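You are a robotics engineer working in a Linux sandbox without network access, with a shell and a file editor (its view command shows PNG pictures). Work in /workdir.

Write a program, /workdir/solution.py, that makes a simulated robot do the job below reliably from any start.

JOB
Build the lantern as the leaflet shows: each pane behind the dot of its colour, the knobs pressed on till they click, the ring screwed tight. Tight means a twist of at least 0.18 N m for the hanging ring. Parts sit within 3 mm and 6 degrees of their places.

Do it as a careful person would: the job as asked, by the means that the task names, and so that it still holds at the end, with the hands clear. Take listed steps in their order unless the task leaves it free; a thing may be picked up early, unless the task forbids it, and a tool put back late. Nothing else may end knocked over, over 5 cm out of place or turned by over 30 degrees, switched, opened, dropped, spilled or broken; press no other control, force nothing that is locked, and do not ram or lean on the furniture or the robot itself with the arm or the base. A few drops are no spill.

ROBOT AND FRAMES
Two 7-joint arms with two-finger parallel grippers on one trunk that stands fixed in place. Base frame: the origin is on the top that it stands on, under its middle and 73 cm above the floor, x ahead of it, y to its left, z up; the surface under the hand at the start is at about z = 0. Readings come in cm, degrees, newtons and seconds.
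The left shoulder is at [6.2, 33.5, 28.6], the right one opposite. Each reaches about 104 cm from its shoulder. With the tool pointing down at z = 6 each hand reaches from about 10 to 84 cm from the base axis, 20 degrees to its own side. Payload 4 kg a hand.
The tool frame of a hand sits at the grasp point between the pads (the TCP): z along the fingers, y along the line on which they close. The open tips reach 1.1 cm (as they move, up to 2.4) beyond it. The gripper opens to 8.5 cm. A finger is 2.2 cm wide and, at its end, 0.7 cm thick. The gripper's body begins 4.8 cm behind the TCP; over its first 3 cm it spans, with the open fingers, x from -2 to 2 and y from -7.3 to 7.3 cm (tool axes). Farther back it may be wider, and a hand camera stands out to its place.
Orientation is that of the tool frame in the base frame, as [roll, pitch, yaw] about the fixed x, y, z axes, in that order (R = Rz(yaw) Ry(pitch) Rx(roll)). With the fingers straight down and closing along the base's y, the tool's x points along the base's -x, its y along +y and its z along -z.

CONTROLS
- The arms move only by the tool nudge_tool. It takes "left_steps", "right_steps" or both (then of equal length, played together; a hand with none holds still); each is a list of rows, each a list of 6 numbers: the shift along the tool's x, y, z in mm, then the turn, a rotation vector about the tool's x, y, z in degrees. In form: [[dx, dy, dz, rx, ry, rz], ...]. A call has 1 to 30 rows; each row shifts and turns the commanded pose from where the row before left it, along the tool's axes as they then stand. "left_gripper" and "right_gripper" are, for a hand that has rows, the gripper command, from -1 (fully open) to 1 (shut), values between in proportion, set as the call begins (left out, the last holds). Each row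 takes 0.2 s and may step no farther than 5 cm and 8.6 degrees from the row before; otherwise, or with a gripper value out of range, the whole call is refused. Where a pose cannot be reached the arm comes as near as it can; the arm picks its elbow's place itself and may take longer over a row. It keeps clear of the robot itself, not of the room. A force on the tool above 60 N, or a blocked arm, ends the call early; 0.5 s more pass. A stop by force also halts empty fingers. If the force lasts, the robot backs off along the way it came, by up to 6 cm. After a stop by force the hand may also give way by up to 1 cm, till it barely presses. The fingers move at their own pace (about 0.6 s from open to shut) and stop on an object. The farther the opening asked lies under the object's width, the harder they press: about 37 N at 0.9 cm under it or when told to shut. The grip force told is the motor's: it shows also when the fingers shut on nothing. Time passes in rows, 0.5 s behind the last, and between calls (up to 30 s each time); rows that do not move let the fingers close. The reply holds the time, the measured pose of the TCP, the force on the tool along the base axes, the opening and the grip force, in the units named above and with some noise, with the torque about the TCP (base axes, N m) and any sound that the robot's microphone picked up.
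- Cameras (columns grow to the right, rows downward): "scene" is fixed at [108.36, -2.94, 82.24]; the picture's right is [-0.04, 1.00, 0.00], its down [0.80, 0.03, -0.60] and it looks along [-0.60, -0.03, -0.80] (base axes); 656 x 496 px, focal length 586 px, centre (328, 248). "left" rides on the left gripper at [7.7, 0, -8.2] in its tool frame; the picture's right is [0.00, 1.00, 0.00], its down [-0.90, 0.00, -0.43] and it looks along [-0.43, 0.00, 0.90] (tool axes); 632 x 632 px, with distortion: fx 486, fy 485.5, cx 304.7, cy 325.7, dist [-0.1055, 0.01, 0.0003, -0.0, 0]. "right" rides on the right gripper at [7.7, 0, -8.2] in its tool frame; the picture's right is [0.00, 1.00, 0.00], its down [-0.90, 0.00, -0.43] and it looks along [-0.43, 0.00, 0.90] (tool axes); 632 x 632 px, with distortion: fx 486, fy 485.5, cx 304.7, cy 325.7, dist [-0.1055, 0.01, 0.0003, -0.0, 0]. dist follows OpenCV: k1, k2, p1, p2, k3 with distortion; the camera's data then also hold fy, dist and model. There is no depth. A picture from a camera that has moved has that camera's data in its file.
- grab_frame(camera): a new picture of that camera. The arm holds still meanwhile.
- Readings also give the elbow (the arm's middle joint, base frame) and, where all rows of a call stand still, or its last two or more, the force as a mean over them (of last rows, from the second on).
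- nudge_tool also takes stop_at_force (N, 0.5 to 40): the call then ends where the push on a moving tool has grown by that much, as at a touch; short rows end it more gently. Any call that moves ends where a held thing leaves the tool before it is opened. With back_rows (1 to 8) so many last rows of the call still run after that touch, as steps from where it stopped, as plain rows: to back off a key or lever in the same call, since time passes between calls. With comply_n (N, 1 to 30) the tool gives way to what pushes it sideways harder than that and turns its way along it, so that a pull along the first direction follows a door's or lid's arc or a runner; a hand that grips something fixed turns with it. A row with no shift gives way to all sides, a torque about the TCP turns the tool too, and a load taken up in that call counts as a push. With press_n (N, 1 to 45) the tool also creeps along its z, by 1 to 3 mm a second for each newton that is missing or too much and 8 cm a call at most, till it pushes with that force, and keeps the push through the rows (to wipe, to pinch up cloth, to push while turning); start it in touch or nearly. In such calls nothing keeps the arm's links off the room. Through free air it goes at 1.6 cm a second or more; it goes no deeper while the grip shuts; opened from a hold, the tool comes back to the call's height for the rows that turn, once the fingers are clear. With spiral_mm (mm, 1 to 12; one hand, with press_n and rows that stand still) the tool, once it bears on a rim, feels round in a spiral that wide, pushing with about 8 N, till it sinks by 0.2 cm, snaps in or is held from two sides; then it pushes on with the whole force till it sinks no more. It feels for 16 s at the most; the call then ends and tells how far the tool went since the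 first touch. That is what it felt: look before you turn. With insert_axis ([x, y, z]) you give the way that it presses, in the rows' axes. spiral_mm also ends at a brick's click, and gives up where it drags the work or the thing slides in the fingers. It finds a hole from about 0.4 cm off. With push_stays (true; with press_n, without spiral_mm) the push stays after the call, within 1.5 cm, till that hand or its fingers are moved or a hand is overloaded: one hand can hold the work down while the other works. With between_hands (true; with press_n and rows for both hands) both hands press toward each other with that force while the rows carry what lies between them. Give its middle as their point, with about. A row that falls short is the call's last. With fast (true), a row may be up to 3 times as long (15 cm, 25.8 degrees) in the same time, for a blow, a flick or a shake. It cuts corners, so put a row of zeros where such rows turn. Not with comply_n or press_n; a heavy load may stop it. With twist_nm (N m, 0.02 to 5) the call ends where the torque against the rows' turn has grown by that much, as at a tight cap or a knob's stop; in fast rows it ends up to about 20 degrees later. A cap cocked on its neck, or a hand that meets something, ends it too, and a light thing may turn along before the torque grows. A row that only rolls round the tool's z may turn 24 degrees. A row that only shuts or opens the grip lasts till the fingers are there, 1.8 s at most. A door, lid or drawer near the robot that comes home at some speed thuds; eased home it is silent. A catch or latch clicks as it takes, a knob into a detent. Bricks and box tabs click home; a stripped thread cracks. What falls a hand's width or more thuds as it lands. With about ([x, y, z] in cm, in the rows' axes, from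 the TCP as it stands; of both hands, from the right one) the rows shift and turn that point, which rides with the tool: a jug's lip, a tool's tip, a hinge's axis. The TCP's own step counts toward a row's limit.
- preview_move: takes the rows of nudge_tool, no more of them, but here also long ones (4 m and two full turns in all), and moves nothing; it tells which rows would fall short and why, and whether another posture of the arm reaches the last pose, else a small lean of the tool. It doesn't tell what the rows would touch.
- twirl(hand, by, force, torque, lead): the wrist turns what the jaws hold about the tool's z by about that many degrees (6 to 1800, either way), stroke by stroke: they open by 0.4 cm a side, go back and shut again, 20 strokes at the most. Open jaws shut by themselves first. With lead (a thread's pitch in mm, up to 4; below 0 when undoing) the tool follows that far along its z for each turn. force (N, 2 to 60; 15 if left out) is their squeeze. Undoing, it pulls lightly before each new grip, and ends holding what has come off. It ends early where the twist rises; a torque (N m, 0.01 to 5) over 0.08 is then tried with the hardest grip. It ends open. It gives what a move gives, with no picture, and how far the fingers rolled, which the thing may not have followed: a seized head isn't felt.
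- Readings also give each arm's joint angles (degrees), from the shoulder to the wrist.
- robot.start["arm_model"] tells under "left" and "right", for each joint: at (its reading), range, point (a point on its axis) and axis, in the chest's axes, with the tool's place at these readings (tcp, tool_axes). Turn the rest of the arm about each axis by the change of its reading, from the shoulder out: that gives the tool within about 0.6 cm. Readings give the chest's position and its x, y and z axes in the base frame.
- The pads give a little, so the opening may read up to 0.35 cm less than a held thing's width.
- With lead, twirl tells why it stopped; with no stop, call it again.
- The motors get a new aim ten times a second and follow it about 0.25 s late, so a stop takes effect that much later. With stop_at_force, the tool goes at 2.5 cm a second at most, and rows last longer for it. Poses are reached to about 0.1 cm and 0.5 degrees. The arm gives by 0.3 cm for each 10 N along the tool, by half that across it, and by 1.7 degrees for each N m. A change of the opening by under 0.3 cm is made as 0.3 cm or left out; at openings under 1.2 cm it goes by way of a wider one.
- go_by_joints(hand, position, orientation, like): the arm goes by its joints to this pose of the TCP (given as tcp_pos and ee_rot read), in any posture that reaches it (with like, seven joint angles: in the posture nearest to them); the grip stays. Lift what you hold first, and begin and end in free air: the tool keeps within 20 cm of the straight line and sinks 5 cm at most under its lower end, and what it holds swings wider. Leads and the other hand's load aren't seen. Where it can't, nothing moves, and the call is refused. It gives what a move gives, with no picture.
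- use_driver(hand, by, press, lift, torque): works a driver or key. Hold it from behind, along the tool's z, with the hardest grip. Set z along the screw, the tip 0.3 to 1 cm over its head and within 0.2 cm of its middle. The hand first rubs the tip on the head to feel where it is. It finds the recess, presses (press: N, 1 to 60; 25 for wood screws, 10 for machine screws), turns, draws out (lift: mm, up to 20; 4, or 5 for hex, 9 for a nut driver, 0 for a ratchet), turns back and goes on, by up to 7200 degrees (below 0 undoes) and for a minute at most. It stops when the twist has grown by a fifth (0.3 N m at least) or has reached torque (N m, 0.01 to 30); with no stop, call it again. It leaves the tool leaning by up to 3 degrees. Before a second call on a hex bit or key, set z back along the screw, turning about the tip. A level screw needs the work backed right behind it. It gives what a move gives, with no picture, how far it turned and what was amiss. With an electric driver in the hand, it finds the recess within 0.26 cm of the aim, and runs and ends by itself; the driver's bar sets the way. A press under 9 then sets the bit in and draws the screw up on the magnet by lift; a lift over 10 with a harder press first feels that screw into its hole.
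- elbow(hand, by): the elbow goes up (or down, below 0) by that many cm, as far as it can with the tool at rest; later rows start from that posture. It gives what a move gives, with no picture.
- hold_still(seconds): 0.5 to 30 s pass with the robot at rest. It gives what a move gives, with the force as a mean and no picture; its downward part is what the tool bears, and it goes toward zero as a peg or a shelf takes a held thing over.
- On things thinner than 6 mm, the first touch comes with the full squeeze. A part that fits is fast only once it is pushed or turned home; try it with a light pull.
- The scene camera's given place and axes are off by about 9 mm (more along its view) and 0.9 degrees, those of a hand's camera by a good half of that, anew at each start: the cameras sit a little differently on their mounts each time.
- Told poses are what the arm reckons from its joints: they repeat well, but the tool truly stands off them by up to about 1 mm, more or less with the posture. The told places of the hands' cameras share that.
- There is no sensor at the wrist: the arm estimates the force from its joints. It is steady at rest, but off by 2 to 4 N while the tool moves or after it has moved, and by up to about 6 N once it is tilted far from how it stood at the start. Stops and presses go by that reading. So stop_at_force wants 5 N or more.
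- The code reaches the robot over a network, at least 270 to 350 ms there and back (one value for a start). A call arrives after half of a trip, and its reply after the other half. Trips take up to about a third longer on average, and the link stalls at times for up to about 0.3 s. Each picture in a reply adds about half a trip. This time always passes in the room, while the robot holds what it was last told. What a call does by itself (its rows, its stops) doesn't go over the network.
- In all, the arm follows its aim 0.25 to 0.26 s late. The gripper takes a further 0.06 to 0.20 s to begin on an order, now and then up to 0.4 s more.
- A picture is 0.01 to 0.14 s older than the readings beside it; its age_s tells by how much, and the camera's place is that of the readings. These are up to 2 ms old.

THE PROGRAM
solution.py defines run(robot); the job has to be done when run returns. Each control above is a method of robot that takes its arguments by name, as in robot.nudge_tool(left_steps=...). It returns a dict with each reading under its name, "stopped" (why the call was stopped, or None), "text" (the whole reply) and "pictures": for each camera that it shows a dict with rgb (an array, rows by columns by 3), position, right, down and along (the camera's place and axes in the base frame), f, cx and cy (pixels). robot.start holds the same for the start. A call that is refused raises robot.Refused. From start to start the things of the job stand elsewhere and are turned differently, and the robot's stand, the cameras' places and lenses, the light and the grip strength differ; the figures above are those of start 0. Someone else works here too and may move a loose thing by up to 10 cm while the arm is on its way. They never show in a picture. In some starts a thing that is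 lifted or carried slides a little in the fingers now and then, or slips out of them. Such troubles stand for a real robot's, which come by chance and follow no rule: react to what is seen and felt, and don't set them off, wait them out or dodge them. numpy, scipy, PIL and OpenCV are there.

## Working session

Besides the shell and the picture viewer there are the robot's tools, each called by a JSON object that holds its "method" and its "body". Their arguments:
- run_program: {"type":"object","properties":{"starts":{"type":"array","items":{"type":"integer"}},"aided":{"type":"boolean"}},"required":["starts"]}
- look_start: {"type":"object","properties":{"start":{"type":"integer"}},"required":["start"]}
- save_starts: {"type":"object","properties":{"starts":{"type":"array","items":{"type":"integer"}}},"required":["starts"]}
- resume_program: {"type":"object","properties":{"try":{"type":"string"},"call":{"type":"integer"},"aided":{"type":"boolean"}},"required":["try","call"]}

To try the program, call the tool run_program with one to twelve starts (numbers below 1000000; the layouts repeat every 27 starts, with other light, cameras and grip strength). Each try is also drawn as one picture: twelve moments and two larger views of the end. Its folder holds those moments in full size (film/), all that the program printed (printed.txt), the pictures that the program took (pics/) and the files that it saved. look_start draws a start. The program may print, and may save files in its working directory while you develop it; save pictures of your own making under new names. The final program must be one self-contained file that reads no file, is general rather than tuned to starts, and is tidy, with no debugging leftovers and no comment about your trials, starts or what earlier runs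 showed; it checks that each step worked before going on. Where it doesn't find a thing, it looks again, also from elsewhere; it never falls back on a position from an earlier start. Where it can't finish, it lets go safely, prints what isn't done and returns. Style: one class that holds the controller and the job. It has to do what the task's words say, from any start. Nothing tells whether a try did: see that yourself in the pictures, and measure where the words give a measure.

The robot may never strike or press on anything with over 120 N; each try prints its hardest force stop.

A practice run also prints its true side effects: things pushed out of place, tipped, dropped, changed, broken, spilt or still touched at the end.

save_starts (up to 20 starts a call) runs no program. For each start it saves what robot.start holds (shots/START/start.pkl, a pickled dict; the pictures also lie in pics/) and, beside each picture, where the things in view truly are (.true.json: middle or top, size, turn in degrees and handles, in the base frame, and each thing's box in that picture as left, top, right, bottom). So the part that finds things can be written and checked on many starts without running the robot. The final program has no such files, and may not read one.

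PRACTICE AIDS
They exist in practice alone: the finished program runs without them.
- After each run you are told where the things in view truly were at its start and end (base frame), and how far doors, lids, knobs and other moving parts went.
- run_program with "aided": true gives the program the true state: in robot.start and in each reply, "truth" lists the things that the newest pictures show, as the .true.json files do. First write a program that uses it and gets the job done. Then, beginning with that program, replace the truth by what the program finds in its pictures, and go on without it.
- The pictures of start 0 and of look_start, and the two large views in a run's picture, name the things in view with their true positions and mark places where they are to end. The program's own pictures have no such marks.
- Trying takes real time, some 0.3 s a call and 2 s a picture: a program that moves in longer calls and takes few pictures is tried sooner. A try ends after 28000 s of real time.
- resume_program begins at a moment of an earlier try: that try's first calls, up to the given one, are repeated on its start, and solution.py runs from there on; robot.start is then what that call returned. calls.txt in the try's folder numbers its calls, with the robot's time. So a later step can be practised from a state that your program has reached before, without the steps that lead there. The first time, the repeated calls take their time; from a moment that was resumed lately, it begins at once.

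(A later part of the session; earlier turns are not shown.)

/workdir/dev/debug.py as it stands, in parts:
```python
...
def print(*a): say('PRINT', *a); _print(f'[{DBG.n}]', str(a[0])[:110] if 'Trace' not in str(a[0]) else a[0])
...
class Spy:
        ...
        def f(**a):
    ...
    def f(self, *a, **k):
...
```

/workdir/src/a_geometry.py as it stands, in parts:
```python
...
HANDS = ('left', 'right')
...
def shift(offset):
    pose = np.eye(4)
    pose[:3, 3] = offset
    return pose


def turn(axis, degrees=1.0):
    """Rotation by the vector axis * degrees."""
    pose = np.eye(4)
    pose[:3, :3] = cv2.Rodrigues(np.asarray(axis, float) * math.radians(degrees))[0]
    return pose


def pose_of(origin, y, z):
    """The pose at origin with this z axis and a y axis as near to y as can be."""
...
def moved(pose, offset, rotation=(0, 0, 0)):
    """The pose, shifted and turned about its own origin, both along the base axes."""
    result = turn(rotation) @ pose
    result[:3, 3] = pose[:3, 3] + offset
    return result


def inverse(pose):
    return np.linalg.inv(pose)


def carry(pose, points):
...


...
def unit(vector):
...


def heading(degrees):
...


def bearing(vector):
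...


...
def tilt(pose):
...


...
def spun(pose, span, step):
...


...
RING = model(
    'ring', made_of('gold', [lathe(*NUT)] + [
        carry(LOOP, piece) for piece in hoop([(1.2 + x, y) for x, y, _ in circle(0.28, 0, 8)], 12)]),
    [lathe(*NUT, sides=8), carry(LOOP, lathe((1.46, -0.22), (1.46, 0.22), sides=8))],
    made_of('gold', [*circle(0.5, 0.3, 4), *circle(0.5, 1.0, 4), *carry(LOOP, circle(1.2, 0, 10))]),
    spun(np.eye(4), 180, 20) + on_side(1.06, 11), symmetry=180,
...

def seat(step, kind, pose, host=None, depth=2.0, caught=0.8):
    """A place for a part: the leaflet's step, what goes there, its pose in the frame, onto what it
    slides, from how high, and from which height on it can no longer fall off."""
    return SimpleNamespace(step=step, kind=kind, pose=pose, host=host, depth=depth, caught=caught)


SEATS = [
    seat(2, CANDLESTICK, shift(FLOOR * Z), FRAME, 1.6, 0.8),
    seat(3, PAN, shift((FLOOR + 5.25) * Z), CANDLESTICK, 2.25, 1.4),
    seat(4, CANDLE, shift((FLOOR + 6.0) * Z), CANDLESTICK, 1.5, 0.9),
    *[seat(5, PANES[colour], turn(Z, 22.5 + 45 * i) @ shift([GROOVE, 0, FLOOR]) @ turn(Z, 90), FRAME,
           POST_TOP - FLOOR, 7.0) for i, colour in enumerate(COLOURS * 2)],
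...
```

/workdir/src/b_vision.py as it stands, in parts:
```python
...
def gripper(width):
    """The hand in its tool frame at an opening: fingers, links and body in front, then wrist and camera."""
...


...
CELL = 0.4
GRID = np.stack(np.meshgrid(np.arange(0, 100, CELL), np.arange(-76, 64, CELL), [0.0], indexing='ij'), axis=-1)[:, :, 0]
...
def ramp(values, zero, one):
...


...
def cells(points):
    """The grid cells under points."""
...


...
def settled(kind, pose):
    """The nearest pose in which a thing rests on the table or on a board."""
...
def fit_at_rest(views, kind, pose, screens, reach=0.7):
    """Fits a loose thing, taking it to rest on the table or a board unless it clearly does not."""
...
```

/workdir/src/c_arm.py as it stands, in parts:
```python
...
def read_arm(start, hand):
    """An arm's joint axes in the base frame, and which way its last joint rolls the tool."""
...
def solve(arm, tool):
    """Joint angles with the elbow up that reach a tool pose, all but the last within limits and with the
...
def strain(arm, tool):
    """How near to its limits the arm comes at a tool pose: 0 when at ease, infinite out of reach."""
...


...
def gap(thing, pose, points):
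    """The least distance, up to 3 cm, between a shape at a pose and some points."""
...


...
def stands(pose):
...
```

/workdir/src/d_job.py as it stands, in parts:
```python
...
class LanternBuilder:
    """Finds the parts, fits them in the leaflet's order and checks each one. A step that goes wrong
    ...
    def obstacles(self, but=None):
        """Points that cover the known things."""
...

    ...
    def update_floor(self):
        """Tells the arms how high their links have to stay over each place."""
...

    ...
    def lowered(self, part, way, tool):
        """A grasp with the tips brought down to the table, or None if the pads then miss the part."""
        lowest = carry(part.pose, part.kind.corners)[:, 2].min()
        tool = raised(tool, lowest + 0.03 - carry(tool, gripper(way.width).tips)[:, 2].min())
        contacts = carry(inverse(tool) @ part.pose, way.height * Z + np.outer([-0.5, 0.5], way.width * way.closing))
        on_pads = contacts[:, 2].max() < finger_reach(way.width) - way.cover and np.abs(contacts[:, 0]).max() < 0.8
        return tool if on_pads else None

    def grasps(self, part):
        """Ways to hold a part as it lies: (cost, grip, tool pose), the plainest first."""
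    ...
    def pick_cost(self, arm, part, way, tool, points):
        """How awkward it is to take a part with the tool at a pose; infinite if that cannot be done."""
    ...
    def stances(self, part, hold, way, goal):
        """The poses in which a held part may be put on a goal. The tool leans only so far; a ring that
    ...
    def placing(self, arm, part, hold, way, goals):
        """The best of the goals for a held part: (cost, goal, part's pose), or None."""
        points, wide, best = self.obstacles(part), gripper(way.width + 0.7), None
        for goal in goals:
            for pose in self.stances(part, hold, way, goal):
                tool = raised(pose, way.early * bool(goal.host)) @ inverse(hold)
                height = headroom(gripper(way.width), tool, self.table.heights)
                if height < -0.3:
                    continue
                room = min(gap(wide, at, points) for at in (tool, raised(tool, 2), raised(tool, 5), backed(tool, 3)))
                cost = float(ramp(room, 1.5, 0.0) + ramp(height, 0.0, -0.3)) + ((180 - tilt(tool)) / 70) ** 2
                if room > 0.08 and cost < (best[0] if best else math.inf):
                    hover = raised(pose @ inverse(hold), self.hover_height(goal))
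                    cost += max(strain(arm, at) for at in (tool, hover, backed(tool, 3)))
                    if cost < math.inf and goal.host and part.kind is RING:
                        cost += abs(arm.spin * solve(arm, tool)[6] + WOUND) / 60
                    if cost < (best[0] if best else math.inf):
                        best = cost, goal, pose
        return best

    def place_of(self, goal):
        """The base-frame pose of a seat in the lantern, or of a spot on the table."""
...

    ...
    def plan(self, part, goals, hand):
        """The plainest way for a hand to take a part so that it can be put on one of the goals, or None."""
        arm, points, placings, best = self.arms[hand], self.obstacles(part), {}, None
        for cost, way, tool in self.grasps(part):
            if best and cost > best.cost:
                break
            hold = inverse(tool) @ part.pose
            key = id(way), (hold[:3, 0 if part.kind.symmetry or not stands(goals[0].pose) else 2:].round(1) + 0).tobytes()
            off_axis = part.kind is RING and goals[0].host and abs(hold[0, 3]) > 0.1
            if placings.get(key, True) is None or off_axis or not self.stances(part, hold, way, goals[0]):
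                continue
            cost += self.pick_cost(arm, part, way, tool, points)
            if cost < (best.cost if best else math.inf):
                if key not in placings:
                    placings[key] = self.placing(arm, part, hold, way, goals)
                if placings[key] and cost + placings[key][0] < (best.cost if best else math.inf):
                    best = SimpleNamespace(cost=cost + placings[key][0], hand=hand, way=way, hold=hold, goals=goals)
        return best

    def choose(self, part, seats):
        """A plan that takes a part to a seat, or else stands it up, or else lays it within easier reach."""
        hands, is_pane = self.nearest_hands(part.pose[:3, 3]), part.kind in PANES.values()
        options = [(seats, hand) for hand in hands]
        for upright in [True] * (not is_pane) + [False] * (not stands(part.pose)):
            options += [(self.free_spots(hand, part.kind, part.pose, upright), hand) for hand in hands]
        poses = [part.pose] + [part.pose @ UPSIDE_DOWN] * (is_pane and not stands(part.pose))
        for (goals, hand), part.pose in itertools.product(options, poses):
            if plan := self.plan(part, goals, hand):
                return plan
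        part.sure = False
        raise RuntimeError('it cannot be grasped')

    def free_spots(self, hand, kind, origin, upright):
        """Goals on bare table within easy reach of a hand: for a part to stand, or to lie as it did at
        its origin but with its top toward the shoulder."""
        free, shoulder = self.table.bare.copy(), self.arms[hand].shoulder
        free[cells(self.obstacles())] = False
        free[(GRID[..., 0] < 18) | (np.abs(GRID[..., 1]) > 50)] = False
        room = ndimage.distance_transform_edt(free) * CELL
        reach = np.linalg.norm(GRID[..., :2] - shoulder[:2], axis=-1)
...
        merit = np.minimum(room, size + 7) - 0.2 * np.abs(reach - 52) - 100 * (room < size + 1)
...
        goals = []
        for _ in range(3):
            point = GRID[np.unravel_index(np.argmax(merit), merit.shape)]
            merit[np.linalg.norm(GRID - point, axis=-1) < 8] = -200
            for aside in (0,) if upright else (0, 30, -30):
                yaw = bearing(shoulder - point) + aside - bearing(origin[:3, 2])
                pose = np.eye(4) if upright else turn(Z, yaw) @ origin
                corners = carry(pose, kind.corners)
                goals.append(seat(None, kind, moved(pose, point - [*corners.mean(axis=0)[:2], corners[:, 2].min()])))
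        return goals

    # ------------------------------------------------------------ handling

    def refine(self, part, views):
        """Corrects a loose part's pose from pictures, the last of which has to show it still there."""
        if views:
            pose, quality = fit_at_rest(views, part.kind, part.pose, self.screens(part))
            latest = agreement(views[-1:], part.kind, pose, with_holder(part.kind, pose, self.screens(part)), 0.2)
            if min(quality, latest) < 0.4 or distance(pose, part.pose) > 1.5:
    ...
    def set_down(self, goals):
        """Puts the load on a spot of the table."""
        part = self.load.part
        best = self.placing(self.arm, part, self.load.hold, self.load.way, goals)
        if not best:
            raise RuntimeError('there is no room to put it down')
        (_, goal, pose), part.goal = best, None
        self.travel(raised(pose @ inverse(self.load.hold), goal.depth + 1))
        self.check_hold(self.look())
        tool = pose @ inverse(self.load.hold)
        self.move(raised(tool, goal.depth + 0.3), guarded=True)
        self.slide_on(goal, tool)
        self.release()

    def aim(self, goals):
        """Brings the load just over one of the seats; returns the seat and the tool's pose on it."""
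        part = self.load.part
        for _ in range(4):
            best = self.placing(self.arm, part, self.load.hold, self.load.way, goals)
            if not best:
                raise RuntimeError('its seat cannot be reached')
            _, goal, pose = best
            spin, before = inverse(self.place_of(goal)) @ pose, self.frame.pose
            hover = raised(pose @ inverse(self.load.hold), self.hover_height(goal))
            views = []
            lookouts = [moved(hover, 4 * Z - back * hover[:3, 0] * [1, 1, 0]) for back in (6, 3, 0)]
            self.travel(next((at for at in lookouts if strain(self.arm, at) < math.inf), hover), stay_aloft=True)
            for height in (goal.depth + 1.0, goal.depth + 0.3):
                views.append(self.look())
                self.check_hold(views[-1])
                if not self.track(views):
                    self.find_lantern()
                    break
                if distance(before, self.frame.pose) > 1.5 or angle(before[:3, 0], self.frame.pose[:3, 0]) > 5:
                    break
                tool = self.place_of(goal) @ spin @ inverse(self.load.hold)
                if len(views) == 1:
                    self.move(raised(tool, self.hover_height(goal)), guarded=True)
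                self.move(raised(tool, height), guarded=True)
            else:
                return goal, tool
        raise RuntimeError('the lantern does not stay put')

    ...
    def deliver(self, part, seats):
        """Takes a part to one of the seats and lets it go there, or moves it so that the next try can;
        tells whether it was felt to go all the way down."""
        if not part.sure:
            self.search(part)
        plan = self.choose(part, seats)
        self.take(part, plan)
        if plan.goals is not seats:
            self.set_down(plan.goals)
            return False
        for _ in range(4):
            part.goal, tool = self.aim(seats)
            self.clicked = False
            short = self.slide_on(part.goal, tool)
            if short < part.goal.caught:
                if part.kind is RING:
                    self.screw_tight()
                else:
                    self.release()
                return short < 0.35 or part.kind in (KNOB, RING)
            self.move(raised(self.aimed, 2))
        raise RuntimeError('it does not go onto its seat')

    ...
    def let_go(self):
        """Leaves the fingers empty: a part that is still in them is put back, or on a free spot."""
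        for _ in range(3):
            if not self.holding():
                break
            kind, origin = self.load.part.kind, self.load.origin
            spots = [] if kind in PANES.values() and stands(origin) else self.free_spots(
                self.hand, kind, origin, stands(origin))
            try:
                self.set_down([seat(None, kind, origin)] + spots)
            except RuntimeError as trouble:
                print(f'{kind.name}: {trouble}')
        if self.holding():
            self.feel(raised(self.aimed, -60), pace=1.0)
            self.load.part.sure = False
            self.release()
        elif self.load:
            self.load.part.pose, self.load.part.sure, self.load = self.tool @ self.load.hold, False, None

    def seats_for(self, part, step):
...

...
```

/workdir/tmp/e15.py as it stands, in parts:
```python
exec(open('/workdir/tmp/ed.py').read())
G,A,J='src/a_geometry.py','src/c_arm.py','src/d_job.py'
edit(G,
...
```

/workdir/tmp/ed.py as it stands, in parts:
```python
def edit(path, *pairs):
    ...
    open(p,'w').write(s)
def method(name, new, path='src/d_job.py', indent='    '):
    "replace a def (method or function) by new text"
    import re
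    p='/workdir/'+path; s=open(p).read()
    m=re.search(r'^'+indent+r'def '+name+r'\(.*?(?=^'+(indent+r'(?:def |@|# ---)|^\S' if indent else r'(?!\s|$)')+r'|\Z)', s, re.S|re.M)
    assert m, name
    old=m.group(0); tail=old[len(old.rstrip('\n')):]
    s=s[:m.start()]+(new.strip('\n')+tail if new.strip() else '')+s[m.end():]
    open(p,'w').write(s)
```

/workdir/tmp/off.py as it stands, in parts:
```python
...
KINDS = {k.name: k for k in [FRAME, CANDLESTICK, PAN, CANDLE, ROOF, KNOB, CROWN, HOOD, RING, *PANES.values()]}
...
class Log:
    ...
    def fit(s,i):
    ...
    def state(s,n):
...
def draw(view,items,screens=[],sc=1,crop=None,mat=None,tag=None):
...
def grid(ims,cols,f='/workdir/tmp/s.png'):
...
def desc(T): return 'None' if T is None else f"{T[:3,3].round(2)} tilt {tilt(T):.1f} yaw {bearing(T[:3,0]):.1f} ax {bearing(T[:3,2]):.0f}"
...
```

```bash
cd /workdir && cat > tmp/e16.py <<'E'
exec(open('/workdir/tmp/ed.py').read())
J='src/d_job.py'
edit(J,'''            _, goal, pose = best
            spin, before''','''            _, goal, pose = best
            part.goal, self.clicked = goal, False
            spin, before''',
'''                return goal, tool
''','''                return tool
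''',
"returns the seat and the tool's pose on it.","returns the tool's pose on that seat.",
'''            part.goal, tool = self.aim(seats)
            self.clicked = False
''','''            tool = self.aim(seats)
''',
'''            self.load.part.pose, self.load.part.sure, self.load = self.tool @ self.load.hold, False, None
''','''            part = self.load.part
            part.pose, part.sure, self.load = self.tool @ self.load.hold, False, None
            if part.goal and np.linalg.norm((part.pose - self.place_of(part.goal))[:2, 3]) > 2.5:
                part.goal = None
''')
E
python3 tmp/e16.py && cat > tmp/t6.py <<'E'
exec(open('/workdir/tmp/off.py').read())
def builder(run,n=None):
    L=Log(run); n=n or min(int(f.split('_')[-1][:-2]) for f in glob.glob(L.dir+'/**/state_*',recursive=True)); st=L.state(n); b=LanternBuilder.__new__(LanternBuilder)
    def thing(d): return SimpleNamespace(**{'tries':0, **d, 'kind': KINDS[d['kind']], **{k: None if d.get(k) is None else SEATS[d[k]] for k in ('seat','goal')}})
    vars(b).update(st['d']); b.frame = thing(st['frame']); b.parts = [thing(p) for p in st['parts']]; b.load = None
    s=int(L.dir.split('start')[-1]); f=f'/workdir/shots/{s}/start.pkl'
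    if not hasattr(b.arms['left'],'spin'):
        start=pickle.load(open(f,'rb')); b.arms={h:read_arm(start,h) for h in HANDS}
    b.update_floor(); b.log=L
    return b
def trial(b,part,goals):
    for i in range(4):
        t=time.time(); b.update_floor(); p0=part.pose
        try: r=b.choose(part,goals)
        except RuntimeError as e: print('  '*i+part.kind.name,desc(part.pose),'FAIL','%.1fs'%(time.time()-t)); return goals[0]
        c,g,pose=b.placing(b.arms[r.hand],part,r.hold,r.way,r.goals); tool=part.pose@inverse(r.hold); t2=pose@inverse(r.hold)
        print('  '*i+part.kind.name,desc(part.pose),f'cost {r.cost:.2f} (place {c:.2f}) {r.hand} h {r.way.height} w {r.way.width} aside {carry(r.hold,r.way.height*Z)[0]:.2f} lean {180-tilt(tool):.0f}->{180-tilt(t2):.0f} to {"seat" if g.host else "stand" if stands(pose) else "lie"}','j7 %.0f'%solve(b.arms[r.hand],t2)[6] if part.kind is RING else '','%.1fs'%(time.time()-t),flush=True)
        if g.host: return g
        part.pose=settled(part.kind,pose)
    return goals[0]
def dry(b,steps=range(2,11)):
    for step in range(2,11):
        while waiting := [part for part in b.parts if not part.seat and b.seats_for(part, step)]:
            part=min(waiting,key=b.turn_of); g=trial(b,part,b.seats_for(part,step)) if step in steps and part.pose is not None else b.seats_for(part,step)[0]
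            part.seat=part.goal=g; part.pose=b.place_of(g)
if __name__=='__main__':
    for r in sys.argv[2:]: print('==',r); dry(builder(r),eval(sys.argv[1]))
E
(python3 tmp/t6.py "range(6,11)" 014_start0 014_start1 014_start3 014_start4 > tmp/a.txt 2>&1 & python3 tmp/t6.py "range(6,11)" 014_start6 014_start7 014_start9 014_start12 > tmp/b.txt 2>&1; wait); cat tmp/a.txt tmp/b.txt | sed -E 's/ +/ /g; s/yaw [-0-9.]+ //' | cut -c1-150
```

```text
== 014_start0
roof [14.62 12.03 0.88] tilt 0.0 ax -178 cost 0.89 (place 0.05) left h 5.2 w 3.1 aside 0.00 lean 15->15 to seat 1.2s
knob [ 74.78 -12.5 1.55] tilt 90.0 ax 92 cost 4.37 (place 0.92) left h 0.95 w 1.5 aside -0.75 lean 60->30 to seat 8.5s
knob [69.64 -6.65 0.8 ] tilt 0.0 ax -144 cost 0.56 (place 0.55) right h 0.95 w 1.5 aside -0.00 lean 0->0 to seat 9.6s
knob [ 77.43 -14.46 0.8 ] tilt 0.0 ax 142 cost 1.20 (place 0.70) right h 0.95 w 1.5 aside -0.00 lean 15->15 to seat 8.0s
knob [ 81.33 -18.36 0.8 ] tilt 0.0 ax 132 cost 1.23 (place 0.73) right h 0.95 w 1.5 aside -0.00 lean 15->15 to seat 4.8s
crown [31.37 25.47 0.82] tilt 0.0 ax -65 cost 2.02 (place 0.88) left h 0.65 w 4.24 aside -0.00 lean 15->15 to seat 5.6s
smoke hood [24.47 31.09 0.82] tilt 0.0 ax -55 cost 3.42 (place 0.34) left h 0.4 w 5.2 aside 0.75 lean 15->15 to seat 1.5s
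ring [28.86 5.14 0.78] tilt 0.0 ax 47 cost 0.26 (place 0.25) right h 3.1 w 0.55 aside -0.00 lean 0->0 to seat j7 141 0.2s
== 014_start1
roof [15.34 19.93 0.84] tilt 0.0 ax 81 cost 1.49 (place 0.18) left h 5.2 w 3.1 aside 0.00 lean 30->30 to seat 4.3s
knob [ 74.93 -12.82 1.55] tilt 90.0 ax -171 cost 5.14 (place 1.73) left h 1.15 w 1.5 aside 0.40 lean 30->60 to stand 2.7s
 knob [54. 14. 0.] tilt 0.0 ax 0 cost 0.65 (place 0.55) left h 0.95 w 1.5 aside 0.00 lean 0->0 to seat 7.8s
knob [68.15 -5.56 0.81] tilt 0.0 ax 28 cost 0.55 (place 0.55) right h 0.95 w 1.5 aside -0.00 lean 0->0 to seat 7.7s
knob [72.32 -9.15 0.8 ] tilt 0.0 ax 105 cost 1.06 (place 0.55) right h 0.95 w 1.5 aside 0.40 lean 0->0 to seat 14.4s
knob [ 80.62 -16.42 0.8 ] tilt 0.0 ax 67 cost 1.20 (place 0.70) right h 0.95 w 1.5 aside 0.00 lean 15->15 to seat 4.4s
crown [18.51 38.66 0.02] tilt 0.0 ax -56 cost 3.42 (place 1.04) left h 0.65 w 4.24 aside 0.75 lean 30->30 to seat 4.8s
smoke hood [32.68 32.35 0.83] tilt 0.0 ax -56 cost 2.27 (place 0.34) left h 0.4 w 5.2 aside 0.75 lean 15->15 to seat 2.8s
ring [25.35 5.99 0.8 ] tilt 0.0 ax -7 cost 0.93 (place 0.43) left h 3.1 w 0.55 aside -0.00 lean 0->0 to seat j7 -129 0.4s
== 014_start3
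roof [40.96 31.25 0.78] tilt 0.0 ax 74 cost 0.18 (place 0.00) left h 5.2 w 3.1 aside -0.00 lean 0->0 to seat 0.4s
knob [ 58.65 -39.92 1.53] tilt 90.0 ax -148 cost 5.64 (place 1.14) right h 0.95 w 1.5 aside -0.75 lean 45->45 to seat 2.9s
knob [ 59.69 -28.79 1.53] tilt 90.0 ax 151 cost 0.18 (place 0.00) right h 0.95 w 1.5 aside 0.00 lean 0->0 to lie 2.9s
 knob [ 61.49 -18.11 0.75] tilt 90.0 ax -165 cost 0.00 (place 0.00) right h 0.95 w 1.5 aside 0.00 lean 0->0 to lie 2.7s
 knob [60.97 -0.22 0.75] tilt 90.0 ax -149 cost 0.00 (place 0.00) right h 0.95 w 1.5 aside 0.00 lean 0->0 to lie 3.7s
 knob [ 61.49 -17.7 0.75] tilt 90.0 ax -165 cost 0.00 (place 0.00) right h 0.95 w 1.5 aside 0.00 lean 0->0 to lie 3.5s
knob [ 59.55 -34.69 0.79] tilt 0.0 ax 68 cost 0.55 (place 0.55) right h 0.95 w 1.5 aside -0.00 lean 0->0 to seat 7.0s
knob [ 59.14 -45.68 0.8 ] tilt 0.0 ax -12 cost 0.55 (place 0.55) right h 0.95 w 1.5 aside 0.00 lean 0->0 to seat 4.6s
crown [61.26 21.3 0.85] tilt 21.5 ax 6 cost 0.99 (place 0.80) left h 0.65 w 4.24 aside -0.00 lean 21->0 to seat 3.7s
smoke hood [60.44 32.47 0.71] tilt 13.6 ax -2 cost 0.22 (place 0.22) left h 0.4 w 5.2 aside 0.00 lean 14->0 to seat 0.6s
ring [37.09 9.26 0.79] tilt 0.0 ax 175 cost 0.50 (place 0.41) left h 3.1 w 0.55 aside -0.00 lean 0->0 to seat j7 -147 0.3s
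== 014_start4
roof [42.83 31.34 0.78] tilt 6.4 ax 92 cost 0.08 (place 0.00) left h 5.2 w 3.1 aside -0.00 lean 6->0 to seat 0.4s
knob [ 59.62 -34.44 0.8 ] tilt 0.0 ax 39 cost 0.55 (place 0.55) right h 0.95 w 1.5 aside -0.00 lean 0->0 to seat 9.4s
knob [ 59.63 -28.92 0.8 ] tilt 0.0 ax 80 cost 0.55 (place 0.55) right h 0.95 w 1.5 aside -0.00 lean 0->0 to seat 6.9s
knob [ 59.61 -39.93 0.81] tilt 0.0 ax -22 cost 0.55 (place 0.55) right h 0.95 w 1.5 aside 0.00 lean 0->0 to seat 5.3s
knob [ 59.62 -45.43 0.81] tilt 0.0 ax -44 cost 0.55 (place 0.55) right h 0.95 w 1.5 aside 0.00 lean 0->0 to seat 3.2s
crown [57.91 39.39 -0. ] tilt 0.0 ax -109 cost 0.81 (place 0.81) left h 0.65 w 4.24 aside -0.00 lean 0->0 to seat 2.3s
smoke hood [60.98 19.76 0.83] tilt 0.0 ax -60 cost 0.25 (place 0.25) left h 0.4 w 5.2 aside -0.00 lean 0->0 to seat 0.6s
ring [39.44 7.93 0.78] tilt 0.0 ax -119 cost 0.48 (place 0.45) left h 3.1 w 0.55 aside 0.00 lean 0->0 to seat j7 -138 0.6s
== 014_start6
roof [16.69 20.07 0.79] tilt 0.0 ax 122 cost 1.43 (place 0.18) left h 5.2 w 3.1 aside -0.00 lean 30->30 to seat 5.3s
knob [ 80.37 -19.34 1.54] tilt 90.0 ax -166 cost 1.31 (place 0.05) right h 0.95 w 1.5 aside -0.00 lean 15->15 to lie 1.9s
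 knob [62.54 2.6 0.75] tilt 90.0 ax -118 cost 0.00 (place 0.00) left h 0.95 w 1.5 aside -0.00 lean 0->0 to lie 5.4s
 knob [53.82 9.5 0.75] tilt 90.0 ax 154 cost 3.67 (place 0.92) right h 0.95 w 1.5 aside -0.75 lean 60->30 to seat 8.2s
knob [69.4 -7.09 0.81] tilt 0.0 ax 95 cost 0.55 (place 0.55) right h 0.95 w 1.5 aside -0.00 lean 0->0 to seat 8.1s
knob [ 73.35 -10.87 0.81] tilt 0.0 ax 52 cost 1.22 (place 0.72) right h 0.95 w 1.5 aside 0.00 lean 15->15 to seat 8.7s
knob [ 77.25 -14.76 0.81] tilt 0.0 ax 59 cost 1.23 (place 0.73) right h 0.95 w 1.5 aside 0.00 lean 15->15 to seat 6.0s
crown [31.77 27.19 0.8 ] tilt 0.0 ax -83 cost 2.04 (place 0.88) left h 0.65 w 4.24 aside -0.00 lean 15->15 to seat 5.8s
smoke hood [29.04 34.48 0.79] tilt 0.0 ax -55 cost 2.64 (place 0.34) left h 0.4 w 5.2 aside 0.75 lean 15->15 to seat 3.4s
ring [23.01 4.59 1.96] tilt 102.9 ax 2 cost 2.88 (place 1.33) left h 2.7 w 2.92 aside 0.44 lean 15->75 to stand j7 141 2.5s
 ring [58.67 4.87 0. ] tilt 0.0 ax 0 cost 0.32 (place 0.32) left h 3.1 w 0.55 aside 0.00 lean 0->0 to seat j7 -144 0.4s
== 014_start7
roof [15.15 15.31 0.76] tilt 0.0 ax 144 cost 1.16 (place 0.05) left h 5.2 w 3.1 aside 0.00 lean 15->15 to seat 3.8s
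knob [ 76.64 -11.06 1.55] tilt 90.0 ax -77 cost 2.84 (place 0.06) right h 1.07 w 2.15 aside -0.00 lean 15->15 to lie 1.7s
 knob [34.28 -3.67 0.75] tilt 90.0 ax -163 cost 0.53 (place 0.18) right h 0.95 w 1.5 aside -0.00 lean 0->0 to lie 3.7s
 knob [37.87 2.36 0.75] tilt 90.0 ax -161 cost 4.70 (place 1.14) left h 0.95 w 1.5 aside -0.75 lean 45->45 to seat 3.3s
knob [69.88 -6.05 0.81] tilt 0.0 ax 43 cost 0.57 (place 0.55) right h 0.95 w 1.5 aside -0.00 lean 0->0 to seat 9.2s
knob [73.81 -9.9 0.81] tilt 0.0 ax -21 cost 1.22 (place 0.72) right h 0.95 w 1.5 aside 0.00 lean 15->15 to seat 7.8s
knob [ 81.67 -17.62 0.81] tilt 0.0 ax 68 cost 1.28 (place 0.78) right h 0.95 w 1.5 aside -0.00 lean 15->15 to seat 4.1s
crown [36.16 21.55 0.81] tilt 0.0 ax -164 cost 1.68 (place 0.80) left h 0.65 w 4.24 aside -0.00 lean 0->0 to seat 6.3s
smoke hood [23.96 29.37 0.8 ] tilt 0.0 ax 120 cost 0.22 (place 0.22) right h 0.4 w 5.2 aside -0.00 lean 0->0 to seat 2.0s
ring [24.59 4.38 0.52] tilt 1.0 ax 48 cost 0.75 (place 0.29) left h 3.1 w 0.55 aside -0.00 lean 1->0 to seat j7 -137 0.2s
== 014_start9
roof [13.75 14.06 0.82] tilt 0.0 ax 112 cost 1.10 (place 0.05) left h 5.2 w 3.1 aside 0.00 lean 15->15 to seat 3.5s
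knob [ 83.61 -19. 1.54] tilt 90.0 ax 97 cost 3.32 (place 0.18) right h 1.07 w 2.15 aside -0.40 lean 30->30 to lie 1.5s
 knob [62.97 1.79 0.75] tilt 90.0 ax -149 cost 0.00 (place 0.00) left h 0.95 w 1.5 aside 0.00 lean 0->0 to lie 4.9s
 knob [54.23 11.13 0.75] tilt 90.0 ax 156 cost 3.90 (place 1.14) right h 0.95 w 1.5 aside -0.75 lean 45->45 to seat 5.8s
knob [69.67 -6.69 0.8 ] tilt 0.0 ax 82 cost 0.56 (place 0.55) right h 0.95 w 1.5 aside 0.00 lean 0->0 to seat 7.2s
knob [ 73.58 -10.57 0.8 ] tilt 0.0 ax 54 cost 1.21 (place 0.71) right h 0.95 w 1.5 aside -0.00 lean 15->15 to seat 9.0s
knob [ 77.48 -14.46 0.8 ] tilt 0.0 ax 46 cost 1.26 (place 0.76) right h 0.95 w 1.5 aside -0.00 lean 15->15 to seat 7.2s
crown [21.89 26.57 0.81] tilt 0.0 ax -32 cost 3.08 (place 1.04) left h 0.65 w 4.24 aside 0.75 lean 30->30 to seat 4.9s
smoke hood [29.08 34.57 0.81] tilt 0.0 ax -23 cost 2.64 (place 0.34) left h 0.4 w 5.2 aside 0.75 lean 15->15 to seat 2.5s
ring [25.29 5.78 0.79] tilt 0.0 ax 16 cost 0.87 (place 0.38) left h 3.1 w 0.55 aside 0.00 lean 0->0 to seat j7 -146 0.3s
== 014_start12
roof [35.31 31.53 0.7 ] tilt 4.9 ax 136 cost 0.62 (place 0.05) left h 5.2 w 3.1 aside -0.00 lean 12->15 to seat 1.9s
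knob [ 59.96 -42.76 1.54] tilt 90.0 ax -68 cost 4.40 (place 1.68) right h 1.15 w 1.5 aside 0.40 lean 30->60 to stand 2.5s
 knob [ 62. -10.4 0. ] tilt 0.0 ax 0 cost 0.55 (place 0.55) right h 0.95 w 1.5 aside 0.00 lean 0->0 to seat 4.7s
knob [ 59.49 -34.63 0.8 ] tilt 0.0 ax -175 cost 0.55 (place 0.55) right h 0.95 w 1.5 aside 0.00 lean 0->0 to seat 3.8s
knob [ 59.5 -29.12 0.79] tilt 0.0 ax 60 cost 0.55 (place 0.55) right h 0.95 w 1.5 aside 0.00 lean 0->0 to seat 3.0s
knob [ 59.44 -40.12 0.8 ] tilt 0.0 ax -1 cost 0.55 (place 0.55) right h 0.95 w 1.5 aside -0.00 lean 0->0 to seat 2.3s
crown [37.62 18.03 0.84] tilt 0.0 ax 110 cost 1.31 (place 0.80) left h 0.65 w 4.24 aside 0.00 lean 0->0 to seat 3.6s
smoke hood [53.72 34.7 0.81] tilt 0.0 ax 63 cost 0.22 (place 0.22) left h 0.4 w 5.2 aside -0.00 lean 0->0 to seat 0.3s
ring [38.28 9.33 1.83] tilt 96.6 ax 106 cost 0.83 (place 0.08) left h 2.7 w 2.92 aside -0.00 lean 0->0 to lie j7 -147 0.2s
 ring [61.47 42.27 1.06] tilt 101.0 ax 160 cost 2.55 (place 1.23) left h 2.7 w 2.92 aside -0.04 lean 15->75 to stand j7 147 1.1s
 ring [65.72 37.72 0. ] tilt 0.0 ax 0 cost 0.31 (place 0.31) left h 3.1 w 0.55 aside 0.00 lean 0->0 to seat j7 -136 0.3s
```

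```bash
cd /workdir && cat > tmp/e17.py <<'E'
exec(open('/workdir/tmp/ed.py').read())
J='src/d_job.py'
method('free_spots','''
    def free_spots(self, hand, kind, origin, upright):
        """Goals on bare table within easy reach of a hand: for a part to stand, or to lie as it did at
        its origin, but turned so that the hand can come at it aslant from its top."""
        free, arm, points = self.table.bare.copy(), self.arms[hand], self.obstacles()
        free[cells(points)] = False
        free[(GRID[..., 0] < 18) | (np.abs(GRID[..., 1]) > 50)] = False
        room = ndimage.distance_transform_edt(free) * CELL
        reach = np.linalg.norm(GRID[..., :2] - arm.shoulder[:2], axis=-1)
        size = np.linalg.norm(np.ptp(kind.corners, axis=0)[:2 if upright else 3]) / 2
        merit = np.minimum(room, size + 7) - 0.2 * np.abs(reach - 52) - 100 * (room < size + 1)
        merit -= 0.05 * np.linalg.norm(GRID - origin[:3, 3], axis=-1)

        def awkwardness(pose):
            top = heading(bearing(pose[:3, 2]))
            tool = pose_of(pose[:3, 3] + 3 * Z, np.cross(Z, top), -top - Z)
            return strain(arm, tool) + 3 - gap(gripper(4), tool, points) + abs(top @ unit(arm.shoulder - tool[:3, 3]))

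        goals = []
        for _ in range(3):
            point = GRID[np.unravel_index(np.argmax(merit), merit.shape)]
            merit[np.linalg.norm(GRID - point, axis=-1) < 8] = -200
            poses = []
            for pose in [np.eye(4)] if upright else spun(origin, 360, 30):
                corners = carry(pose, kind.corners)
                poses.append(moved(pose, point - [*corners.mean(axis=0)[:2], corners[:, 2].min()]))
            goals += [seat(None, kind, pose) for pose in (poses if upright else sorted(poses, key=awkwardness)[:2])]
        return goals
''')
edit(J,'''            if best and cost > best.cost:
                break
''','''            if best and cost > max(best.plain, best.cost - 0.6):
                break
''',
'''            cost += self.pick_cost(arm, part, way, tool, points)
''','''            plain, cost = cost, cost + self.pick_cost(arm, part, way, tool, points)
''',
'''                    best = SimpleNamespace(cost=cost + placings[key][0], hand=hand, way=way, hold=hold, goals=goals)''',
'''                    best = SimpleNamespace(plain=plain, cost=cost + placings[key][0], hand=hand, way=way, hold=hold,
                                           goals=goals)''')
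E
python3 tmp/e17.py && (python3 tmp/t6.py "[7,10]" 014_start0 014_start1 014_start3 014_start4 > tmp/a.txt 2>&1 & python3 tmp/t6.py "[7,10]" 014_start6 014_start7 014_start9 014_start12 > tmp/b.txt 2>&1; wait); cat tmp/a.txt tmp/b.txt | sed -E 's/ +/ /g; s/yaw [-0-9.]+ //' | grep -vE "tilt [01]\.0" | cut -c1-150; python3 tmp/t6.py "[2,3,4,5]" 014_start6 | sed -E 's/ +/ /g; s/yaw [-0-9.]+ //' | cut -c1-150
```

```text
== 014_start0
knob [ 74.78 -12.5 1.55] tilt 90.0 ax 92 cost 4.37 (place 0.92) left h 0.95 w 1.5 aside -0.75 lean 60->30 to seat 9.8s
== 014_start1
knob [ 74.93 -12.82 1.55] tilt 90.0 ax -171 cost 5.14 (place 1.73) left h 1.15 w 1.5 aside 0.40 lean 30->60 to stand 3.5s
== 014_start3
knob [ 58.65 -39.92 1.53] tilt 90.0 ax -148 cost 5.64 (place 1.14) right h 0.95 w 1.5 aside -0.75 lean 45->45 to seat 4.0s
knob [ 59.69 -28.79 1.53] tilt 90.0 ax 151 cost 0.18 (place 0.00) right h 0.95 w 1.5 aside 0.00 lean 0->0 to lie 3.9s
 knob [ 60.38 -17.27 0.75] tilt 90.0 ax -89 cost 3.73 (place 0.92) right h 0.95 w 1.5 aside -0.75 lean 60->30 to seat 3.0s
== 014_start4
== 014_start6
knob [ 80.37 -19.34 1.54] tilt 90.0 ax -166 cost 1.31 (place 0.05) right h 0.95 w 1.5 aside -0.00 lean 15->15 to lie 2.3s
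 knob [45.49 10.08 0.75] tilt 90.0 ax 164 cost 3.83 (place 0.92) right h 0.95 w 1.5 aside -0.75 lean 60->30 to seat 4.6s
ring [23.01 4.59 1.96] tilt 102.9 ax 2 cost 2.88 (place 1.33) left h 2.7 w 2.92 aside 0.44 lean 15->75 to stand j7 141 2.6s
== 014_start7
knob [ 76.64 -11.06 1.55] tilt 90.0 ax -77 cost 3.90 (place 0.75) right h 1.07 w 2.15 aside -0.75 lean 15->15 to lie 2.3s
 knob [33.46 -5.1 0.75] tilt 90.0 ax 103 cost 4.41 (place 1.14) right h 0.95 w 1.5 aside -0.75 lean 45->45 to seat 4.0s
== 014_start9
knob [ 83.61 -19. 1.54] tilt 90.0 ax 97 FAIL 2.4s
== 014_start12
knob [ 59.96 -42.76 1.54] tilt 90.0 ax -68 cost 4.40 (place 1.68) right h 1.15 w 1.5 aside 0.40 lean 30->60 to stand 3.5s
ring [38.28 9.33 1.83] tilt 96.6 ax 106 cost 0.75 (place 0.00) left h 2.7 w 2.92 aside -0.00 lean 0->0 to lie j7 74 0.3s
 ring [ 35.48 -16.47 1.06] tilt 101.0 ax -134 cost 2.40 (place 0.00) right h 2.7 w 2.92 aside -0.00 lean 0->0 to lie j7 -87 1.5s
 ring [ 59.56 -16.9 1.06] tilt 101.0 ax -74 cost 2.30 (place 1.30) right h 2.7 w 2.92 aside -0.04 lean 15->75 to stand j7 150 1.3s
== 014_start6
candlestick [33.62 15.77 0.79] tilt 0.0 ax 121 cost 0.71 (place 0.44) left h 6.85 w 2.66 aside -0.00 lean 0->0 to seat 0.5s
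drip pan [37.94 21.03 0.75] tilt 0.0 ax 122 cost 1.52 (place 0.87) left h 0.65 w 5.6 aside 0.00 lean 0->0 to seat 1.5s
candle [34.97 5.17 0.99] tilt 90.0 ax 135 cost 3.69 (place 1.19) right h 3.9 w 2.0 aside -0.40 lean 45->45 to seat 0.8s
red pane [ 56.91 -27.52 0.77] tilt 0.0 ax -134 cost 0.71 (place 0.71) right h 11.0 w 0.3 aside 0.00 lean 0->0 to seat 0.1s
green pane [ 58.75 -21.32 0.81] tilt 0.0 ax 77 cost 0.71 (place 0.71) right h 11.0 w 0.3 aside -0.00 lean 0->0 to seat 0.1s
blue pane [ 63.85 -34.71 0.85] tilt 1.4 ax 91 cost 0.71 (place 0.71) right h 11.0 w 0.3 aside -0.00 lean 1->0 to seat 0.1s
yellow pane [ 65.68 -28.4 0.82] tilt 1.3 ax 16 cost 0.71 (place 0.71) right h 11.0 w 0.3 aside 0.00 lean 1->0 to seat 0.1s
red pane [ 65.03 -19.34 0.78] tilt 0.0 ax 56 cost 0.71 (place 0.71) right h 11.0 w 0.3 aside -0.00 lean 0->0 to seat 0.1s
green pane [ 66.89 -13.12 1.1 ] tilt 0.5 ax 10 cost 0.71 (place 0.71) right h 11.0 w 0.3 aside -0.00 lean 1->0 to seat 0.1s
blue pane [ 72.17 -26.4 0.82] tilt 0.0 ax 46 cost 0.71 (place 0.71) right h 11.0 w 0.3 aside -0.00 lean 0->0 to seat 0.1s
yellow pane [ 74.1 -20.21 0.82] tilt 0.0 ax 63 cost 1.26 (place 0.76) right h 11.0 w 0.3 aside 0.00 lean 15->15 to seat 0.2s
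```

```bash
cd /workdir && cat > tmp/e18.py <<'E'
exec(open('/workdir/tmp/ed.py').read())
J='src/d_job.py'
edit(J,'''            return strain(arm, tool) + 3 - gap(gripper(4), tool, points) + abs(top @ unit(arm.shoulder - tool[:3, 3]))
''','''            cost = max(strain(arm, tool), strain(arm, tool @ turn(Z, 180) @ turn(Y, -30)))
            return min(cost + 3 - gap(gripper(4), tool, points), 4)
''','''            poses = []
            for pose in [np.eye(4)] if upright else spun(origin, 360, 30):
                corners = carry(pose, kind.corners)
                poses.append(moved(pose, point - [*corners.mean(axis=0)[:2], corners[:, 2].min()]))
            goals += [seat(None, kind, pose) for pose in (poses if upright else sorted(poses, key=awkwardness)[:2])]
''','''            for pose in [np.eye(4)] if upright else spun(origin, 360, 30):
                corners = carry(pose, kind.corners)
                pose = moved(pose, point - [*corners.mean(axis=0)[:2], corners[:, 2].min()])
                goals.append(seat(None, kind, pose, toll=0 if upright else awkwardness(pose)))
''',
'''                cost = float(ramp(room, 1.5, 0.0) + ramp(height, 0.0, -0.3)) + ((180 - tilt(tool)) / 70) ** 2
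''','''                cost = goal.toll + ramp(room, 1.5, 0.0) + ramp(height, 0.0, -0.3) + ((180 - tilt(tool)) / 70) ** 2
''')
edit('src/a_geometry.py','depth=2.0, caught=0.8):','depth=2.0, caught=0.8, toll=0.0):',
'''    slides, from how high, and from which height on it can no longer fall off."""''','''    slides, from how high, from which height on it can no longer fall off, and what speaks against it."""''',
'depth=depth, caught=caught)','depth=depth, caught=caught, toll=toll)')
E
python3 tmp/e18.py && cat > tmp/t7.py <<'E'
exec(open('/workdir/tmp/t6.py').read().split("if __name__")[0])
b=builder('014_start12')
for step in range(2,10):
    while waiting := [part for part in b.parts if not part.seat and b.seats_for(part, step)]:
        part=waiting[0]; g=b.seats_for(part,step)[0]; part.seat=part.goal=g; part.pose=b.place_of(g)
b.update_floor()
part=b.parts[-1]
p=np.array([0,0,0]); 
for pose in (part.pose, shift([35.48,-16.47,1.06])@turn(Z,-134+90)@turn(X,101)):
  part.pose=pose; print(desc(pose), 'roll', pose[2,0].round(2))
  for hand in HANDS:
    goals=b.free_spots(hand,RING,pose,True); print(hand,[g.pose[:2,3].round() for g in goals])
    for cost,way,tool in b.grasps(part):
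        hold=inverse(tool)@pose
        if way.low and b.stances(part,hold,way,goals[0]):
            r=b.placing(b.arms[hand],part,hold,way,goals)
            print('  ',round(cost,2),'lean',round(180-tilt(tool)),'aside',carry(hold,2.7*Z).round(2),'pick',round(b.pick_cost(b.arms[hand],part,way,tool,b.obstacles(part)),2),'place',r and round(r[0],2))
E
python3 tmp/t7.py
```

```text
[38.28  9.33  1.83] tilt 96.6 yaw -165.8 ax 106 roll 0.32
left [array([ 34., -18.]), array([ 33., -10.]), array([60., 43.])]
right [array([ 60., -18.]), array([35.,  3.]), array([ 52., -20.])]
[ 35.48 -16.47   1.06] tilt 101.0 yaw -44.0 ax -134 roll 0.0
left [array([ 33., -10.]), array([ 26., -32.]), array([ 42., -20.])]
   1.0 lean 15 aside [ 0.04 -0.    2.13] pick 0.0 place None
   1.0 lean 15 aside [-0.04  0.    2.13] pick 0.0 place None
   1.55 lean 15 aside [-0.48 -0.    1.99] pick 0.03 place None
   1.55 lean 15 aside [0.48 0.   1.99] pick 0.0 place None
   1.7 lean 15 aside [-0.62 -0.    1.95] pick 0.06 place None
   1.7 lean 15 aside [0.62 0.   1.95] pick 0.0 place None
   2.05 lean 30 aside [-0.47 -0.    2.12] pick 0.0 place None
   2.05 lean 30 aside [0.47 0.   2.12] pick 0.0 place None
   2.2 lean 30 aside [-0.58 -0.    2.06] pick 0.0 place None
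   2.2 lean 30 aside [0.58 0.   2.06] pick 0.0 place None
   2.55 lean 45 aside [-0.51 -0.    2.22] pick inf place None
   2.55 lean 45 aside [0.51 0.   2.22] pick inf place None
   2.7 lean 45 aside [-0.58 -0.    2.14] pick inf place None
   2.7 lean 45 aside [0.58 0.   2.14] pick inf place None
   3.2 lean 60 aside [-0.59 -0.    2.2 ] pick inf place 0.34
   3.2 lean 60 aside [0.59 0.   2.2 ] pick inf place 0.34
right [array([ 60., -18.]), array([ 52., -20.]), array([35.,  3.])]
   1.0 lean 15 aside [ 0.04 -0.    2.13] pick inf place None
   1.0 lean 15 aside [-0.04  0.    2.13] pick inf place 1.36
   1.55 lean 15 aside [-0.48 -0.    1.99] pick inf place None
   1.55 lean 15 aside [0.48 0.   1.99] pick inf place 2.23
   1.7 lean 15 aside [-0.62 -0.    1.95] pick inf place None
   1.7 lean 15 aside [0.62 0.   1.95] pick inf place 2.24
   2.05 lean 30 aside [-0.47 -0.    2.12] pick inf place None
   2.05 lean 30 aside [0.47 0.   2.12] pick inf place 1.26
   2.2 lean 30 aside [-0.58 -0.    2.06] pick inf place None
   2.2 lean 30 aside [0.58 0.   2.06] pick inf place 1.33
   2.55 lean 45 aside [-0.51 -0.    2.22] pick inf place None
   2.55 lean 45 aside [0.51 0.   2.22] pick inf place 0.67
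   2.7 lean 45 aside [-0.58 -0.    2.14] pick inf place None
   2.7 lean 45 aside [0.58 0.   2.14] pick inf place 0.67
   3.2 lean 60 aside [-0.59 -0.    2.2 ] pick inf place 0.34
   3.2 lean 60 aside [0.59 0.   2.2 ] pick inf place 0.34
```

```bash
cd /workdir && grep -E "fit#.* ring v\[[0-9]+, [0-9]+\]" runs/014_start12/log.txt | sed -E 's/ +/ /g' | cut -c1-150 | head -4; grep -E "fit#.* ring v\[[0-9]+, [0-9]+\]" runs/014_start6/log.txt | sed -E 's/ +/ /g' | cut -c1-150 | head -4; cat > tmp/t8.py <<'E'
exec(open('/workdir/tmp/off.py').read())
ims=[]
for run in ('014_start12','014_start6'):
    L=Log(run); idx=[i for i,f in enumerate(L.fits) if f['kind']=='ring' and len(f['views'])==2]
    f=L.fit(idx[0]); pose=f.out@shift(0.2*Z)
    for k in range(3): pose,q=fit(f.views,RING,pose,(1,1,.5,10,10,20),f.screens)
    print(desc(pose),'roll',np.degrees(np.arcsin(pose[2,0])).round(1),round(q,2),'lowest',carry(pose,RING.points)[:,2].min().round(2),carry(pose,RING.corners)[:,2].min().round(2),'contacts',carry(pose,[[1.48,0,2.7],[-1.48,0,2.7]])[:,2].round(2), 'at rest', desc(fit_at_rest(f.views,RING,pose,f.screens)[0]))
    for v in f.views: ims+= [draw(v,[(RING,pose)],f.screens,330,'auto')]
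grid(ims,4)
E
python3 tmp/t8.py
```

```text
[261] fit#361 ring v[256, 261] q 0.70 d [ 0.18 0.04 -0.04] [ 3.3 -1.6 2.1] -> (38.30 9.46 1.79 tilt 93.7 yaw -165.5 ax 106)
[261] fit#362 ring v[256, 261] q 0.42 d [ 0.02 -0.09 0.02] [0. 0. 1.1] -> (38.31 9.40 1.82 tilt 100.0 yaw -163.4 ax 107)
[276] fit#365 ring v[271, 276] q 0.58 d [0.31 0.26 1.1 ] [-17.4 5.1 2.3] -> (38.51 8.54 2.89 tilt 110.6 yaw 178.2 ax 97)
[290] fit#367 ring v[285, 290] q 0.54 d [ 0.23 -0.02 -0.26] [ 3.8 -2.6 5.1] -> (39.02 8.62 2.63 tilt 107.2 yaw -176.2 ax 100)
[446] fit#438 ring v[441, 446] q 0.68 d [ 0.01 -0.09 0.18] [13.3 4. -1.7] -> (22.97 4.47 1.98 tilt 103.2 yaw 90.7 ax 4)
[446] fit#439 ring v[441, 446] q 0.52 d [ 0.04 0.06 -0. ] [ 0. -0. -1.1] -> (22.98 4.53 1.80 tilt 100.0 yaw 92.8 ax 3)
[473] fit#444 ring v[468, 473] q 0.68 d [ 0.19 -0.34 0.2 ] [14.2 8.3 6.2] -> (23.61 4.76 2.00 tilt 114.0 yaw 62.7 ax -24)
[473] fit#445 ring v[468, 473] q 0.57 d [ 0.15 -0.03 -0.01] [ 0. 0. -1.1] -> (23.63 4.78 1.79 tilt 100.0 yaw 65.2 ax -25)
[38.27  9.81  1.93] tilt 96.8 yaw -165.5 ax 107 roll 18.4 0.89 lowest 0.94 0.95 contacts [2.08 1.15] at rest [38.27  9.81  1.93] tilt 96.8 yaw -165.5 ax 107
[23.29  4.57  1.95] tilt 104.6 yaw 88.6 ax 2 roll 13.7 0.89 lowest 0.59 0.56 contacts [1.62 0.92] at rest [23.29  4.57  1.95] tilt 104.6 yaw 88.6 ax 2
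```

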